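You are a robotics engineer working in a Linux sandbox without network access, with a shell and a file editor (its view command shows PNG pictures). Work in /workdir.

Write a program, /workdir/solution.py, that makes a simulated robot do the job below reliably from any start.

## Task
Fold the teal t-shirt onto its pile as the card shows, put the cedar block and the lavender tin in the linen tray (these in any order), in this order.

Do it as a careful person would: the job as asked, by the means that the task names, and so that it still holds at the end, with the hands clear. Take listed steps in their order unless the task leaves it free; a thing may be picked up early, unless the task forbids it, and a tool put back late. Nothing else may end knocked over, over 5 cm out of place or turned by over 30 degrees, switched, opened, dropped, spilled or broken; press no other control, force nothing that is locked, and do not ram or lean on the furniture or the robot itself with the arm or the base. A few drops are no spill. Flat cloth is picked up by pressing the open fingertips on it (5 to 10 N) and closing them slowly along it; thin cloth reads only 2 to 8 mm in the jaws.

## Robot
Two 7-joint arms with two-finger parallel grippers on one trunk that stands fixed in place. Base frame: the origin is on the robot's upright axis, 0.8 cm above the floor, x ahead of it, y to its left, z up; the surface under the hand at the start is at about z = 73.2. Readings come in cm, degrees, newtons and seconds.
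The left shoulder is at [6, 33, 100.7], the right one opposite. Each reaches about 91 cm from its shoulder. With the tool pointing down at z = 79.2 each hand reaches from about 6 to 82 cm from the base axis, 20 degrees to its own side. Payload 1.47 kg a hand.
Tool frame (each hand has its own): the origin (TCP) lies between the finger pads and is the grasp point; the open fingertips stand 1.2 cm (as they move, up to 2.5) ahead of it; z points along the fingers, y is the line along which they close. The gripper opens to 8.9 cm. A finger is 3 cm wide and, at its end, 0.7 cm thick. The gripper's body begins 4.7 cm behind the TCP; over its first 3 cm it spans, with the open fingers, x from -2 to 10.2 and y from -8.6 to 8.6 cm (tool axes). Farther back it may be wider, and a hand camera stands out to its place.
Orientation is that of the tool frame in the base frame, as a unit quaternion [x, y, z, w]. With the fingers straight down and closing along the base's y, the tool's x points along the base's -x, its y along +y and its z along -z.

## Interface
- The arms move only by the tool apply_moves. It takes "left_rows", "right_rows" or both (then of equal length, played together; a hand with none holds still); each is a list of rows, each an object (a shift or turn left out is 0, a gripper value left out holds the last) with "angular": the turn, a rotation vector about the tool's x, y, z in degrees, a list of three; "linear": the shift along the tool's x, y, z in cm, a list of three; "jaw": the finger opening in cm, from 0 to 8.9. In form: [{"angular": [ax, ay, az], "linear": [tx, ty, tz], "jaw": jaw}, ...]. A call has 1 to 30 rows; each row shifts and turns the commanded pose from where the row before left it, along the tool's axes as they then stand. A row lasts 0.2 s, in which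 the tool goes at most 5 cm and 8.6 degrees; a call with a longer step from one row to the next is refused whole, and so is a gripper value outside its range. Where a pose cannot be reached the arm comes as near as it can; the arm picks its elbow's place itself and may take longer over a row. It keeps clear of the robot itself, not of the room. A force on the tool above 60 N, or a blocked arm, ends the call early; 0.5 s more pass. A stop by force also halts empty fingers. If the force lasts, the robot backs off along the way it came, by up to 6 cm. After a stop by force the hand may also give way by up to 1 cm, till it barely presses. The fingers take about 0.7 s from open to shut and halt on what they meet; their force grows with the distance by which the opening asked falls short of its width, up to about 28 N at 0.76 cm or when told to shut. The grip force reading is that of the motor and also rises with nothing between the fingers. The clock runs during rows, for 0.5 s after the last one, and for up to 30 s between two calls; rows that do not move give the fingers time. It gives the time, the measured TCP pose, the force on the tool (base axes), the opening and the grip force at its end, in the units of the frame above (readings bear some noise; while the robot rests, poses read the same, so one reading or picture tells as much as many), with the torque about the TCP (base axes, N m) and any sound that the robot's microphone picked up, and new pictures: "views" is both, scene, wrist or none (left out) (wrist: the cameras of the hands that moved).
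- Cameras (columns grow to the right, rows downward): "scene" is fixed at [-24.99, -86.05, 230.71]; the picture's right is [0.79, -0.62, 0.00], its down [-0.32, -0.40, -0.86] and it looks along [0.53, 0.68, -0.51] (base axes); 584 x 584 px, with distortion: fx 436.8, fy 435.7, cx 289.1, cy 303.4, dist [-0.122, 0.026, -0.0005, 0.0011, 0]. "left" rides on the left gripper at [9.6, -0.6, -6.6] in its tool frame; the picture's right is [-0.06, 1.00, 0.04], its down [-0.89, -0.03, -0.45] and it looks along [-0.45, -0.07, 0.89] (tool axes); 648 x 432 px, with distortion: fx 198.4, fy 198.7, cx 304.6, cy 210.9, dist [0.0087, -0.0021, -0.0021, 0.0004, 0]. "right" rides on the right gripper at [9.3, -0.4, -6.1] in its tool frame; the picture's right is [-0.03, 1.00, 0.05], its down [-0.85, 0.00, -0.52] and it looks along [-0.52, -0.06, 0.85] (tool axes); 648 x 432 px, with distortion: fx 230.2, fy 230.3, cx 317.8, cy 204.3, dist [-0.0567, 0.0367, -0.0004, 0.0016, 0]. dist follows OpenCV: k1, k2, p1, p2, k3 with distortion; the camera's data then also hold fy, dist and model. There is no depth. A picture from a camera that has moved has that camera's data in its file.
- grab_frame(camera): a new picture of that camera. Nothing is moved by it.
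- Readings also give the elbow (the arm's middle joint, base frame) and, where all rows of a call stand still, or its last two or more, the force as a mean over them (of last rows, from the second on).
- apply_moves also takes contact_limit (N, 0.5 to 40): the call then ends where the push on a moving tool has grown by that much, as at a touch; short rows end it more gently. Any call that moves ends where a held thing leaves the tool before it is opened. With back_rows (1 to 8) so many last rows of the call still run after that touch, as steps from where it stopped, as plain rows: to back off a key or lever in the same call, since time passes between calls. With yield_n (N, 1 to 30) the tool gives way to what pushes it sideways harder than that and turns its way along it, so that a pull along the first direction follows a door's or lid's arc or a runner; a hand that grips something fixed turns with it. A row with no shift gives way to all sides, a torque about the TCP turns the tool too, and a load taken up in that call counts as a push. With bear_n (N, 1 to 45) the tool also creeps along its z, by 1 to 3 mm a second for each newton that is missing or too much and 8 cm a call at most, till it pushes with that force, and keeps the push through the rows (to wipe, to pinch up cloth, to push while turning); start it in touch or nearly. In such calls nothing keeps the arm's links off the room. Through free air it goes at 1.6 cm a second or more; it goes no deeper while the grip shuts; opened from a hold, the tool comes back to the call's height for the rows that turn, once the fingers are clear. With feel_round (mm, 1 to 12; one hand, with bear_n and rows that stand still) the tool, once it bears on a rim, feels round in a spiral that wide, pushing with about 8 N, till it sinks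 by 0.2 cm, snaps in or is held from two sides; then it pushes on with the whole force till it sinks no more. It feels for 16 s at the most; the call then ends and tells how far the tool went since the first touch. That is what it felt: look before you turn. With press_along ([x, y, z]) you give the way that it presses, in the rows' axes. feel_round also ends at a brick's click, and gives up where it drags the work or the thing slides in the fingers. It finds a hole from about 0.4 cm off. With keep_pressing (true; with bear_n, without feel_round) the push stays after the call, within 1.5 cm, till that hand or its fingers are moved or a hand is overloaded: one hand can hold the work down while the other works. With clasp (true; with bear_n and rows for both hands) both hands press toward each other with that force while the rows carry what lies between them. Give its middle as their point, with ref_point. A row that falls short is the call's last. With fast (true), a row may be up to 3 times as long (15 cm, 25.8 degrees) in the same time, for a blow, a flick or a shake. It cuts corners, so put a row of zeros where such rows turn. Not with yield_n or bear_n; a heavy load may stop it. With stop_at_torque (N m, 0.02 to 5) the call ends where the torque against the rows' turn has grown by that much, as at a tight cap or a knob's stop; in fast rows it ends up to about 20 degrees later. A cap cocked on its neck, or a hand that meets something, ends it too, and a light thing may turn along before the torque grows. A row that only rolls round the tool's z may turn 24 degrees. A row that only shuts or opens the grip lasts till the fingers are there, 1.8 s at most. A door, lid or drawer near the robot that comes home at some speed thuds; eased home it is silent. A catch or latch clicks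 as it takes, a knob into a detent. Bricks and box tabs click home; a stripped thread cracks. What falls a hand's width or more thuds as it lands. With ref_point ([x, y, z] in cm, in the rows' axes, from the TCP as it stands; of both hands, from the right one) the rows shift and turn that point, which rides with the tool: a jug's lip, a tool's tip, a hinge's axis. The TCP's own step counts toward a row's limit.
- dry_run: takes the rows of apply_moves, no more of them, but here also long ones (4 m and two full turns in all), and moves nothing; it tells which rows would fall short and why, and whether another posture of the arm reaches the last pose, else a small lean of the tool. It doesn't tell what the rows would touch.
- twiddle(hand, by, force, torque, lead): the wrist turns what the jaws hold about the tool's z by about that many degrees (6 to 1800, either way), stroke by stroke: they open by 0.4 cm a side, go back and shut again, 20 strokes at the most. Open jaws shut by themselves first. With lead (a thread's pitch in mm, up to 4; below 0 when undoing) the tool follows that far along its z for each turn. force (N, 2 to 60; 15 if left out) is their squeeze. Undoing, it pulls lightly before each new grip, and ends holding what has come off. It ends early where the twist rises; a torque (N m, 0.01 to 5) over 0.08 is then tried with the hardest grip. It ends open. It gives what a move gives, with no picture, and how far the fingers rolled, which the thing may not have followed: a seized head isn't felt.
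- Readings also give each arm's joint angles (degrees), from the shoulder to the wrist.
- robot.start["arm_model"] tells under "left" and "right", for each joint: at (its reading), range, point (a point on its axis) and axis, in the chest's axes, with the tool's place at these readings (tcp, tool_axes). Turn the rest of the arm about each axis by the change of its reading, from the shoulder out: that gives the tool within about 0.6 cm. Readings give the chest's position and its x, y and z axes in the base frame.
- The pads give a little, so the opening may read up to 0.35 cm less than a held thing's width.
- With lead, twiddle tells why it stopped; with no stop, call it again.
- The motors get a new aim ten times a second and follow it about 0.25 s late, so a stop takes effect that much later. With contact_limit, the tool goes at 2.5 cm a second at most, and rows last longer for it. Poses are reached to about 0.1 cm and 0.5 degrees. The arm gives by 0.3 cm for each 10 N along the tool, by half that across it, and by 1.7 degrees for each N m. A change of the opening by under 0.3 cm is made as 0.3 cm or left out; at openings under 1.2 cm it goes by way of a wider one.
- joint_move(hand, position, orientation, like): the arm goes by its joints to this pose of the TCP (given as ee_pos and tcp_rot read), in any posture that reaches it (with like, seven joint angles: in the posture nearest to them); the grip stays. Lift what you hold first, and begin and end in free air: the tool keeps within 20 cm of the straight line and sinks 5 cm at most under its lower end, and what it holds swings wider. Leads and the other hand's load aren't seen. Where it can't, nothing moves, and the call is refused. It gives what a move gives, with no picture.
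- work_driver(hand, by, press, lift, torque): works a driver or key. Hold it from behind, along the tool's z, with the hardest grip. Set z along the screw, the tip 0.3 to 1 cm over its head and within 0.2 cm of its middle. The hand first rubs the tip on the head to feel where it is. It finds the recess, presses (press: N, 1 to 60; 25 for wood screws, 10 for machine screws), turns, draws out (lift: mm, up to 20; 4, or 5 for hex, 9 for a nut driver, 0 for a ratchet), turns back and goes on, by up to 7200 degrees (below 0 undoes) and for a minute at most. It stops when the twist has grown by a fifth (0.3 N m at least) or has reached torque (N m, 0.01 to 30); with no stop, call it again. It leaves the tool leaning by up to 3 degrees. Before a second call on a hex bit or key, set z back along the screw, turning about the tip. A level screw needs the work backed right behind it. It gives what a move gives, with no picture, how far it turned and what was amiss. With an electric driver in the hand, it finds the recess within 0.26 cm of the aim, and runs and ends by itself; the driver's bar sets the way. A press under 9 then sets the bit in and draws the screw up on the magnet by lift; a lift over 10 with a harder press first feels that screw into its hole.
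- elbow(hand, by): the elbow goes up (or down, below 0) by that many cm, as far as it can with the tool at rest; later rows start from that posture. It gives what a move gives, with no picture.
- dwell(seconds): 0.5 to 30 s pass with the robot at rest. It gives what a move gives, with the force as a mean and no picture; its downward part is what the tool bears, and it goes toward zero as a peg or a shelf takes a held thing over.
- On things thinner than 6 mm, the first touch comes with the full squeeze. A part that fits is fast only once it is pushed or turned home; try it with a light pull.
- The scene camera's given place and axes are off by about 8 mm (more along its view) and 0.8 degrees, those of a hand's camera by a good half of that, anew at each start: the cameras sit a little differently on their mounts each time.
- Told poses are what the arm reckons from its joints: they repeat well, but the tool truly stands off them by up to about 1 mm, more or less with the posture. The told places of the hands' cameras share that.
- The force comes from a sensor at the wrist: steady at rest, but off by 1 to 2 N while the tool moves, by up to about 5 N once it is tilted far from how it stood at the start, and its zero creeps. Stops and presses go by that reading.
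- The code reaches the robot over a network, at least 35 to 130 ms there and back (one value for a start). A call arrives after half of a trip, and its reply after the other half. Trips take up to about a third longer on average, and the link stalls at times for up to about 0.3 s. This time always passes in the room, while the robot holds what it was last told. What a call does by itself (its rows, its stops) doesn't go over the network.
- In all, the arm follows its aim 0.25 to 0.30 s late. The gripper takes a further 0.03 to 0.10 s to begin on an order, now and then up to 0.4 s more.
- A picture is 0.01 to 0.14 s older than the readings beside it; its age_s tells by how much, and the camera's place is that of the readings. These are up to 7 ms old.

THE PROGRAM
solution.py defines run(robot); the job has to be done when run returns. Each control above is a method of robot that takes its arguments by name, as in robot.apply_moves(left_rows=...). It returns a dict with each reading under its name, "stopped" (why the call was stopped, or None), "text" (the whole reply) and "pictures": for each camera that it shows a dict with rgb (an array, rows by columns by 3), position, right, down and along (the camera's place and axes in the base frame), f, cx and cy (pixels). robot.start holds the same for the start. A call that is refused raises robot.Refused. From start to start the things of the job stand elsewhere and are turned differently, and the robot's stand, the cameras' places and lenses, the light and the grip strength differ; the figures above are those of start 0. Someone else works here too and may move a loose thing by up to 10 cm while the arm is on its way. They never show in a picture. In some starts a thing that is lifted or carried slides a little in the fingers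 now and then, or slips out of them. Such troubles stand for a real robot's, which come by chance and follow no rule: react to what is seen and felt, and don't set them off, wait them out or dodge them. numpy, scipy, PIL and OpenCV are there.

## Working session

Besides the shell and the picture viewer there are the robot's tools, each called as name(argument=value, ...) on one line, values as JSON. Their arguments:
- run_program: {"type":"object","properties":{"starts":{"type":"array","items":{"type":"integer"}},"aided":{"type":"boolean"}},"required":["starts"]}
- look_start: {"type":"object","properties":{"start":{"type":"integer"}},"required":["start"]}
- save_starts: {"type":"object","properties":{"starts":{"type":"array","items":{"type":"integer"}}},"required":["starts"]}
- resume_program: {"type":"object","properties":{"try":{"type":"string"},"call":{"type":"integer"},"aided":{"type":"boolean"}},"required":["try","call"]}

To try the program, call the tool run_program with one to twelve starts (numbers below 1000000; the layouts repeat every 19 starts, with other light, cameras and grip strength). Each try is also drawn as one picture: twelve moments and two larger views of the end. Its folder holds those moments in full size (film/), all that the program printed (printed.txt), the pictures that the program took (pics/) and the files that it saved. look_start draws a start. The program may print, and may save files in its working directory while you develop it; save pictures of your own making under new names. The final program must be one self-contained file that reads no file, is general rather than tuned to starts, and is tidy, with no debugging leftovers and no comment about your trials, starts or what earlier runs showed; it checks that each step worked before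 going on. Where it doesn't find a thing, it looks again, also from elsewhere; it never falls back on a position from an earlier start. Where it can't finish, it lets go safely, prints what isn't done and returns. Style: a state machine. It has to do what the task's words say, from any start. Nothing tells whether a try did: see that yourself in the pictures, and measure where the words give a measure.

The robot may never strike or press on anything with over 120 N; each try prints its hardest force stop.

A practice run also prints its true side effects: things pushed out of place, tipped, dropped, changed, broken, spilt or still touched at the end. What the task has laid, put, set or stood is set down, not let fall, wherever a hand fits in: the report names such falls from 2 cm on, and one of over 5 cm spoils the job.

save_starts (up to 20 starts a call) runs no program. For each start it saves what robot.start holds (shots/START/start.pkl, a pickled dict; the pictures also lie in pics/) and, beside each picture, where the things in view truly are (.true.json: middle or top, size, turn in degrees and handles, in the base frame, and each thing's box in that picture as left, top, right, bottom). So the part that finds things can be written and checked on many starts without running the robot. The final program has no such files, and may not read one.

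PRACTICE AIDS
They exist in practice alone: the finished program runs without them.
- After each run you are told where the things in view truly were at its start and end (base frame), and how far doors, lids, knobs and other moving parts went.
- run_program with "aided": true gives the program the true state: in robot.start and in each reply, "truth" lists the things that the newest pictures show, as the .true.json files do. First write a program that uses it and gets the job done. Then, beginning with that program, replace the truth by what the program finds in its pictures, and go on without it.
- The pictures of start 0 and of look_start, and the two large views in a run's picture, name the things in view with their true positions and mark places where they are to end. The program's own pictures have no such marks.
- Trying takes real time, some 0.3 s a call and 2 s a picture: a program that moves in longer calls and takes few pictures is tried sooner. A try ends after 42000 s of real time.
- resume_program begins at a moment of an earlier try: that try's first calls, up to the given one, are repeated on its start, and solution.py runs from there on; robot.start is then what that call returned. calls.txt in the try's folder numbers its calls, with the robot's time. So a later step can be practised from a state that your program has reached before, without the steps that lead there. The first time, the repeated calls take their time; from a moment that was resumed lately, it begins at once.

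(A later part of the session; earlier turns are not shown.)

View /workdir/view/a.png

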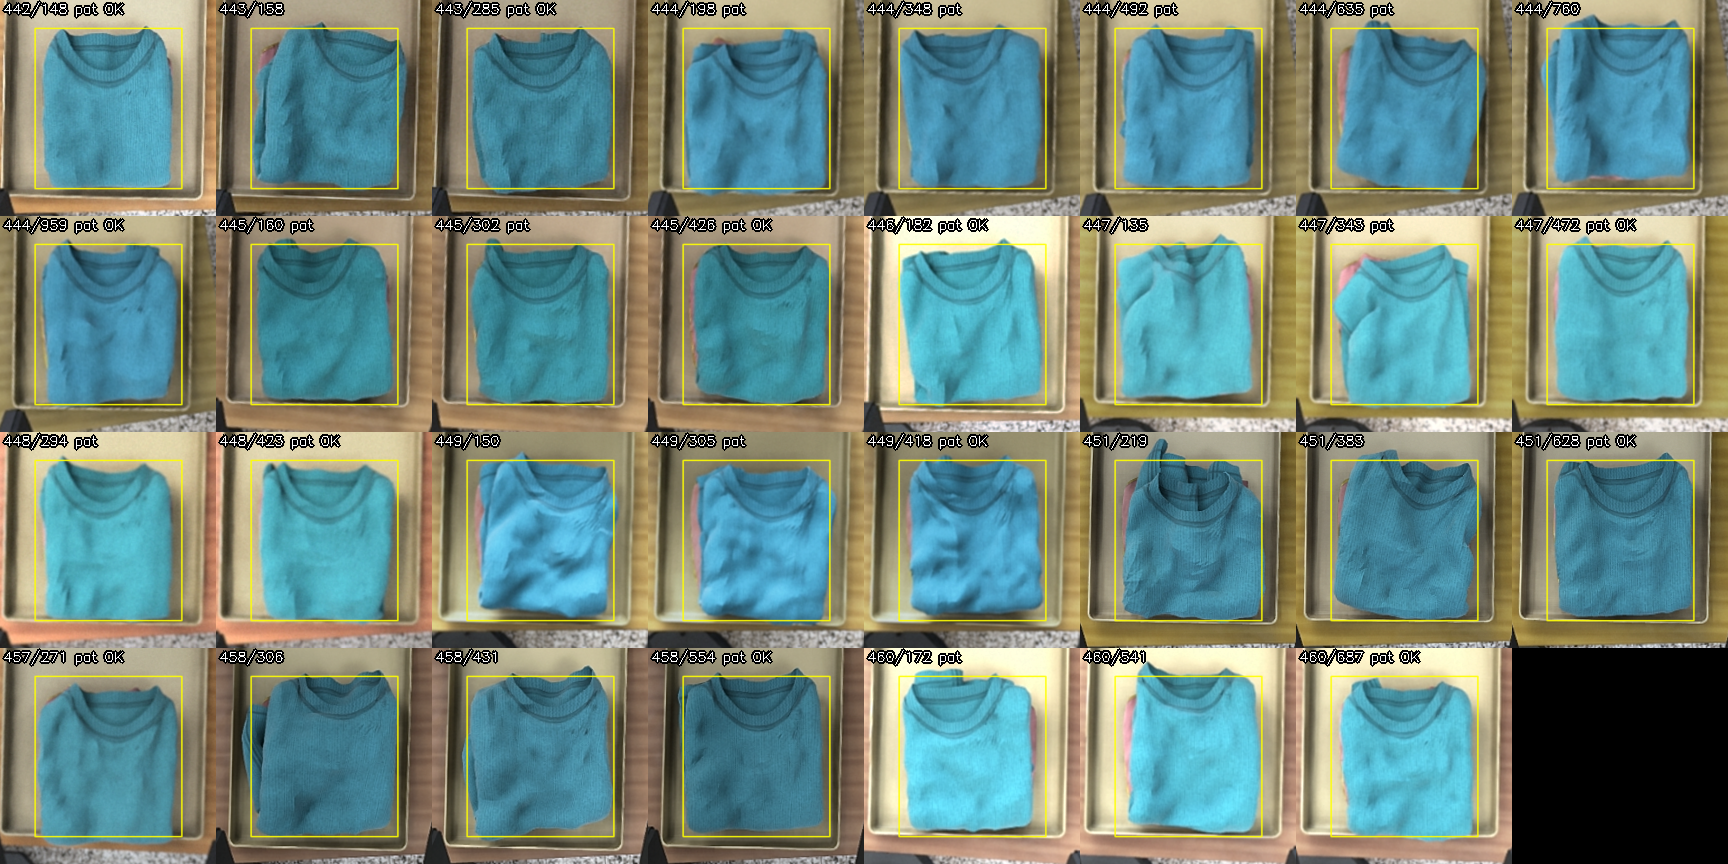

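```bash
cd /workdir; cat dev/rp.py; ls; ls -d tries/*42* runs/*42* 2>/dev/null; grep -n -i -A28 "def .*neat" solution.py | head -120
```

```text
"""replay of a final-build try from its pictures"""
from kv import *
def pics(d):
    out=[]
    for f in sorted(glob.glob(d+'/pics/*.json'),key=lambda f:(int(os.path.basename(f).split('_')[0]),f)):
        n,h=os.path.basename(f)[:-5].split('_')[:2]
        if h not in HANDS or int(n)==0 or 'true' in f: continue
        p=json.load(open(f)); p['rgb']=cv2.imread(f[:-4]+'png')[...,::-1].copy(); out.append((int(n),h,p))
    return out
def replay(r,s):
    d=f'/workdir/runs/{int(r):03d}_start{s}'
    if os.path.exists(d+'/rp.pkl'): return pickle.load(open(d+'/rp.pkl','rb'))
    P=pics(d); shots=[(h,p) for n,h,p in P[:8]]; er=mount_errors(shots); ca={h:colour_cast(p) for h,p in shots[-2:]}
    V=lambda h,p:View(p,er[h],ca[h])
    def nominal(h,p):
        p0=json.load(open(d+f'/pics/000_{h}.json')); R0=np.array([p0['right'],p0['down'],p0['along']]).T; R=np.array([p['right'],p['down'],p['along']]).T
        h7,p7=[x for x in shots[-2:] if x[0]==h][0]; R7=np.array([p7['right'],p7['down'],p7['along']]).T
        off=R7.T@(np.array([54,22*SIDE[h],ROUGH_TABLE_Z+48])-p7['position'])
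        return np.array(p['position'])+R@off, R@R7.T@aim(0,34)
    z=np.mean([nominal(h,p)[0][2]-32 for n,h,p in P[8:10]]); ev=[]; i=8; work=None
    while i<len(P):
        n,h,p=P[i]; c,a=nominal(h,p); H=c[2]-z; tilt=np.degrees(np.arccos(-a[2,2]))
        if abs(H-43)<1.5 and i+1<len(P) and P[i+1][0]==n+1:
            c2=nominal(*P[i+1][1:])[0]
            if work is None: yaw=bearing(c-c2)-90; work=Frame((c+c2)[:2]/2-11*heading(yaw),yaw)
            ev.append(('cloth',n,[V(h,p),V(*P[i+1][1:])])); i+=1
        elif abs(H-32)<.9 and tilt<33: ev.append(('down',n,[V(h,p)]))
        elif abs(H-34)<.9 and tilt<33: ev.append(('final',n,[V(h,p)]))
        elif abs(H-34)<2: ev.append(('trail',n,[V(h,p)]))
        else: ev.append(('other',n,[V(h,p)]))
        i+=1
    pickle.dump((z,work,ev),open(d+'/rp.pkl','wb')); return z,work,ev
def starts(r): return sorted(int(d.split('start')[1]) for d in glob.glob(f'/workdir/runs/{int(r):03d}_start*') if '_' not in d.split('start')[1])
class Rb: start={}
def line(a):
    r,s=a; z,work,ev=replay(r,s); o=[]; ims=[]; tab=Patch(work,(-5,48),(-70,70),5); pl=None
    for i,(kind,n,views) in enumerate(ev):
        if kind=='trail': o.append('u')
        if kind=='cloth':
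            try: c=Cloth(views,tab,z+.3)
            except Hitch: o.append('none'); continue
            if c.area>.45*SHIRT_AREA+40:
                lie,m=fit_lie(c,True); j=Job(Rb); j.cloth,j.lie=c,lie; t=f'm{m:.2f}'; cr=-lie.beyond(np.array([(0,0),NECK]))
                if m<.35 and abs(wrap(lie.frame.yaw-work.yaw-90*lie.open_side))<22 and cr.min()>2 and cr.max()<14:
                    dk,_=front_neckline(c,lie.neck(c),lie.open_side*np.linspace(32,70,18),(1,1)); t+=' '+'UD'[int(dk<.03)]+'lr'[lie.open_side<0]+f'{j.first_crease()[1]}'
                o.append(t)
            else:
                ob=Cloth(views,tab,z+1.1).oblong(work.yaw); o.append(f'<{n}:{ob.size}{ob.filled:.2f}>')
        if kind=='final':
            if ev[i-1][0]=='down':
                v=ev[i-1][2][0]; pl=find_pile(v,Patch.around(v.position[:2]-[3,0],22,8),z+4.4,work.yaw); tr=find_tray(v,z,pl); pile=Frame(pl.frame.origin,pl.frame.yaw+np.clip(wrap(tr.frame.yaw-pl.frame.yaw,180)/2,-2,2))
            pa=Patch.around(pile.origin,30,8); cloth=Cloth(views,pa,z+5.9); frame,size,filled=cloth.oblong(pile.yaw); rim=pile.local(cloth.rim)
            neck=Frame(cloth.edge(frame.origin,frame.ahead)-.5*frame.ahead,frame.yaw); dk,oc=front_neckline(cloth,neck,np.linspace(-70,70,36),(1.5,3.5))
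            o.append(f"\n     STACK{n} {size} {rim.min(0)}{rim.max(0)} f{filled:.2f} yaw{wrap(frame.yaw-pile.yaw):.0f} out{cloth.sticking_out(frame):.1f} dk{dk:.2f} oc{oc:.1f} aside{pile.local([frame.origin,neck.world([0,oc])])[:,1]}"+('' if i+1<len(ev) and ev[i+1][0]=='final' else '\n'))
            if not(i+1<len(ev) and ev[i+1][0]=='final'):
                pa=Patch(pile,(-12,12),(-12,12),9); im=u8(views[0].top(pa,z+5.9)); poly(im,pa,rect(pile,(17.8,16.3)),(255,255,0)); ims.append(label(im,f"{s}/{n}"+' pat'*(ev[i-1][0]=='final')+' OK'*(i+1<len(ev) and ev[i+1][0]=='down')))
    return re.sub(r'\[ +','[',re.sub(r'(\d|\.)  +',r'\1 ',f'{s}: '+' '.join(o))).rstrip(),ims
if __name__=='__main__':
    from multiprocessing import Pool
    r=sys.argv[1]; res=Pool(4).map(line,[(r,s) for s in sys.argv[2:] or starts(r)])
    for t,_ in res: print(t)
    save('a',grid([i for _,ims in res for i in ims],8))
__pycache__
dev
pics
runs
shots
solution.py
src
start0
view
runs/026_start42
runs/042_start442
runs/042_start443
runs/042_start444
runs/042_start445
runs/042_start446
runs/042_start447
runs/042_start448
runs/042_start449
runs/042_start451
runs/042_start457
runs/042_start458
runs/042_start460
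```

```bash
cd /workdir; ls runs/042_start457 runs/042_start457/film; grep -n -i "ease\|refold\|leeway\|slack" solution.py | head -30; for s in 442 443 444 445 446 447 448 449 451 457 458 460; do echo "== $s"; cat runs/042_start$s/printed.txt; done; sed -n 1,60p solution.py
```

```text
runs/042_start457:
calls.txt
film
film.png
pics
printed.txt
rp.pkl
solution.py

runs/042_start457/film:
00_0s.png
01_28s.png
02_58s.png
03_89s.png
04_112s.png
05_142s.png
06_193s.png
07_241s.png
08_302s.png
09_379s.png
10_493s.png
11_587s.png
118:    """The axes of this yaw with the least tilt at which the hand reaches the place with ease."""
682:def front_neckline(cloth, neck, angles, leeway):
685:    centres = np.stack(np.meshgrid(*(np.arange(-way, way, 0.12) for way in leeway)), -1).reshape(-1, 1, 2)
715:NECK_TO_CREASE = 7.15
720:CREASE_ALONG = np.array([2.0, 30.0])                    # two places on a side's crease, from the hem
721:STRIP_WIDTHS = np.array([13.8, 15.8])                   # between the two creases there
724:TIP_BITE, HEM_BITE, CREASE_BITE = 2.7, 1.8, 3.6         # how far inside the cloth's edge the fingers meet
734:CREASE_LEAN = 20
738:LEEWAY = 1.3                # of the folded shirt's size and edges
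794:        self.folds = self.spreads = self.misses = self.refolds = 0
1053:        creases = -lie.beyond(np.array([(0, 0), NECK]))
1055:        if misfit < 0.35 and askew < 22 and 2 < creases.min() and creases.max() < 14:
1067:    def first_crease(self):
1068:        """Two places on the spread shirt's first crease, and how much too far it is from the neck and the free hem."""
1072:        crease = shirt.world(np.column_stack([CREASE_ALONG, np.polyval(np.polyfit(alongs, edge, 1), CREASE_ALONG)]))
1073:        to_neck = (self.lie.neck(self.cloth).origin - crease[1]) @ out
1074:        to_hem = (self.cloth.edge(crease[0] + 5 * out, out) - crease[0]) @ out
1075:        return crease, np.array([to_neck - NECK_TO_CREASE, to_hem - STRIP_WIDTHS[0] - FLAP_WIDTH])
1078:        """Whether the shirt lies smooth and face down, with its first crease in place; trims the next spread by it."""
1079:        side, (_, surplus) = self.lie.open_side, self.first_crease()
1200:                    slack = abs(SIDE_LENGTH - length(across))
1201:                    if askew < 98 and slack < 8 and all(self.can_pinch(*spot) for spot in spots.values()):
1202:                        effort = askew + 10 * slack + 3 * SIDE[cuff_hand] * self.spot(38, 0, 0)[1]
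1265:        self.laid = Lie(*hem, self.work.yaw + 90 * collar, -90 * collar, NECK_TO_CREASE)
1269:        """Folds the other side with its sleeve in, as far from the first crease as the pile is wide."""
1272:        done, (at_neck, at_hem) = self.first_crease()
1273:        crease = done + np.outer(STRIP_WIDTHS + [min(at_neck / 2, at_hem), at_neck / 2], out)
1276:            places[hand], goals[hand] = place, mirrored(place, crease) + 2 * out + pull * shirt.ahead
1338:        """The grip on the folded shirt's crease, the legs that lay it face up on the pile, and those that leave it."""
1340:        place = self.cloth.edge(packet.origin, -packet.ahead) + CREASE_BITE * packet.ahead
== 442
== 443
== 444
Hitch in stack: the arm finds no way onto the pile
== 445
== 446
Hitch in stow: stopped in row 5 (right hand): the held thing left the tool; the commanded pose is now the measured one
Hitch in stow: stopped in row 7 (right hand): the held thing left the tool; the commanded pose is now the measured one
== 447
== 448
== 449
Hitch in pass_on: stopped in row 10 (left hand): the held thing left the tool; the commanded pose is now the measured one
Hitch in pick: the lavender tin is not in the fingers
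== 451
== 457
== 458
== 460
Hitch in spread: a pinch took no cloth
Hitch in spread: stopped in row 30 (right hand): the held thing left the tool; the commanded pose is now the measured one
Hitch in spread: a pinch took no cloth
Hitch in pass_on: stopped in row 1 (left hand): the held thing left the tool; the commanded pose is now the measured one
Hitch in pick: the lavender tin is not in the fingers
"""Folds the teal t-shirt onto its pile, then puts the cedar block and the lavender tin in the tray.

Lengths are in cm, angles in degrees and places in the base frame. Poses of a hand are those of its
fingertips. The job is a state machine (class Job): each state looks, acts and names the next state.
"""
from collections import Counter, namedtuple
from contextlib import suppress
from itertools import product

import cv2
import numpy as np
from scipy import ndimage
from scipy.optimize import least_squares
from scipy.spatial.transform import Rotation

HANDS = ("left", "right")
SIDE = {"left": 1, "right": -1}
OTHER = {"left": "right", "right": "left"}
UP = np.array([0.0, 0.0, 1.0])
WIDE = 8.9                  # the jaws' widest opening
FINGER_HALF_WIDTH = 1.45
FINGER_LENGTH = 2.5         # from the TCP to the tips of nearly shut fingers
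CAMERA_MOUNT = np.array([9.5, 0.0, -6.4])
CAMERA_DOWN_TILT = 29       # the tilt at which a hand's camera looks straight down
EASY_STRETCH = 61.0
FULL_STRETCH = 64.0
ELBOW_UP = [20, -10, 0, 120, 0, 45, 0]
ROUGH_TABLE_Z = 73.7


class Hitch(Exception):
    """A step did not go as planned."""


# ---------------------------------------------------------------- geometry

def turn(axis, degrees):
    return Rotation.from_euler(axis, degrees, degrees=True).as_matrix()


def heading(degrees):
    return np.array([np.cos(np.radians(degrees)), np.sin(np.radians(degrees))])


def bearing(vector):
    return float(np.degrees(np.arctan2(vector[1], vector[0])))


def wrap(degrees, period=360.0):
    return (degrees + period / 2) % period - period / 2


def length(vector):
    return float(np.linalg.norm(vector))


def unit(vector):
    return np.asarray(vector, float) / max(length(vector), 1e-9)
```

```bash
cd /workdir; python3 - <<'E'
import cv2,glob,numpy as np,os
ims=[]
for s in [442,443,444,445,446,447,448,449,451,457,458,460]:
    fs=sorted(glob.glob(f'runs/042_start{s}/pics/*.png'),key=lambda f:(int(os.path.basename(f).split('_')[0]),f))
    im=cv2.imread(fs[-1]); im=cv2.resize(im,(486,324))
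    cv2.putText(im,f'{s} {os.path.basename(fs[-1])}',(5,18),0,.55,(0,0,0),3); cv2.putText(im,f'{s} {os.path.basename(fs[-1])}',(5,18),0,.55,(255,255,255),1)
    ims.append(im)
cv2.imwrite('view/end42.png',np.vstack([np.hstack(ims[i:i+4]) for i in range(0,12,4)]))
E
```

```text
(no output)
```

View /workdir/view/end42.png

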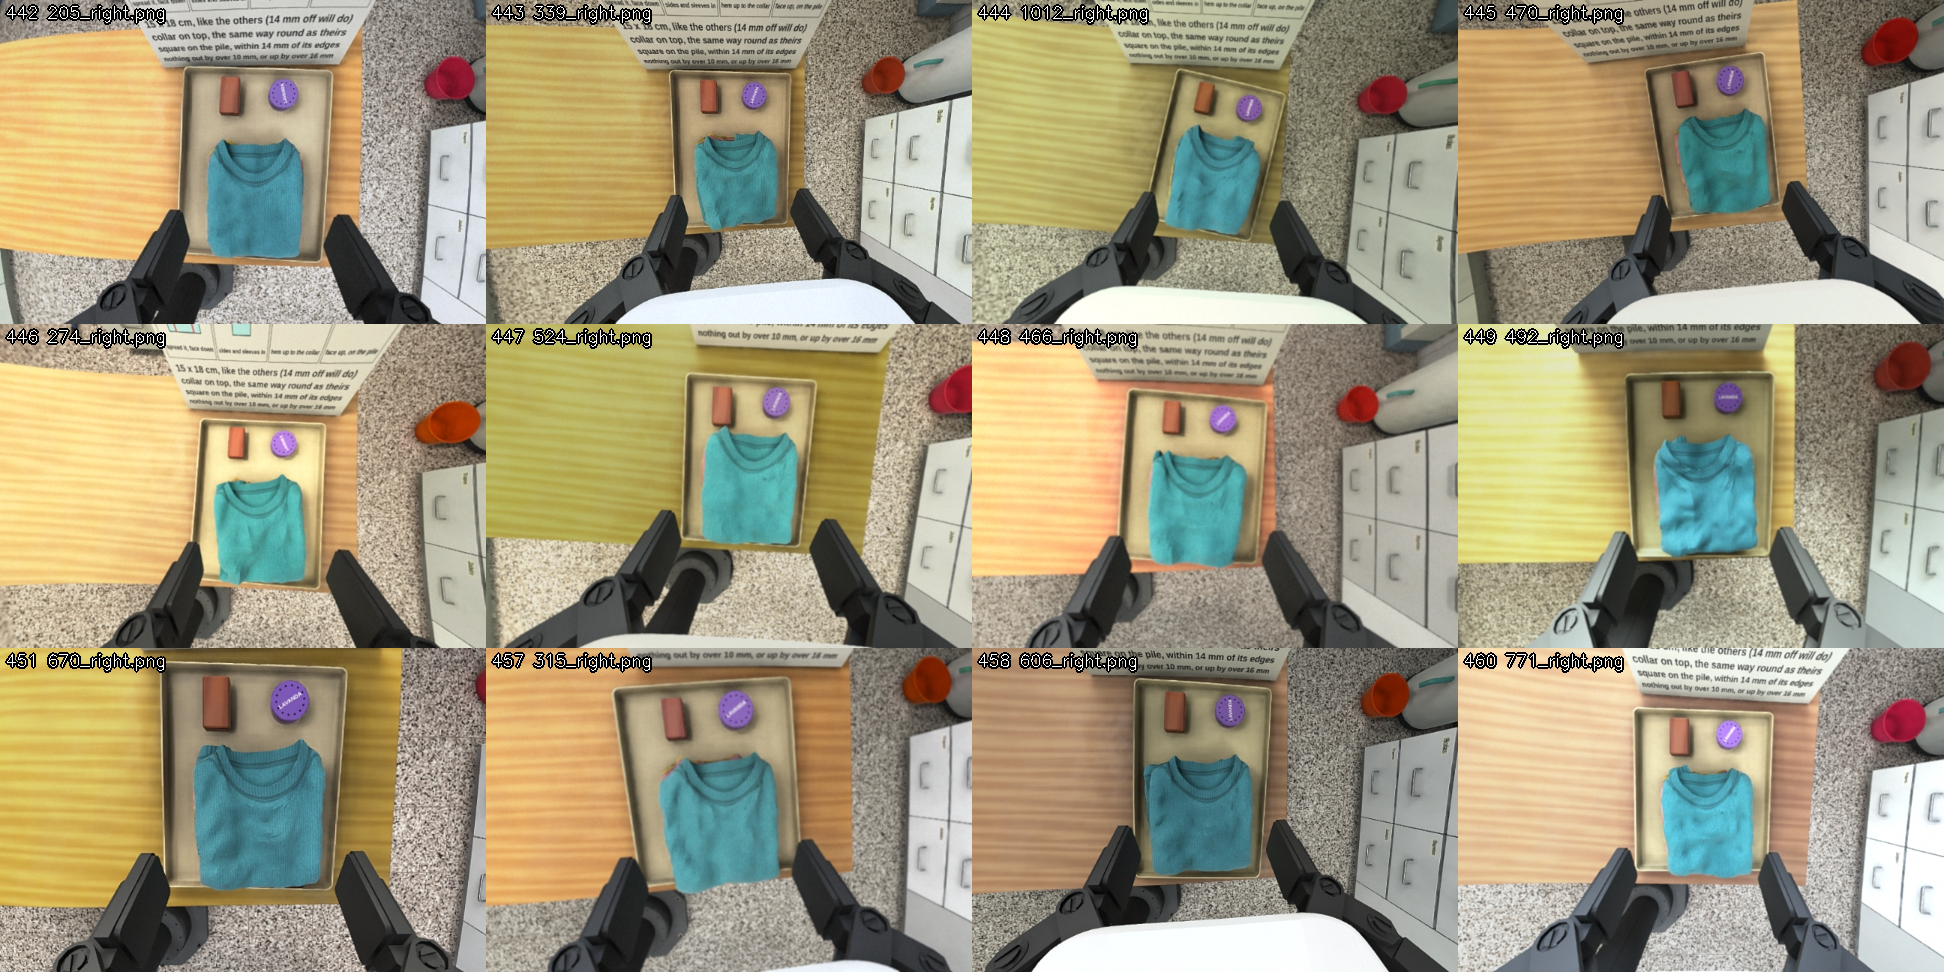

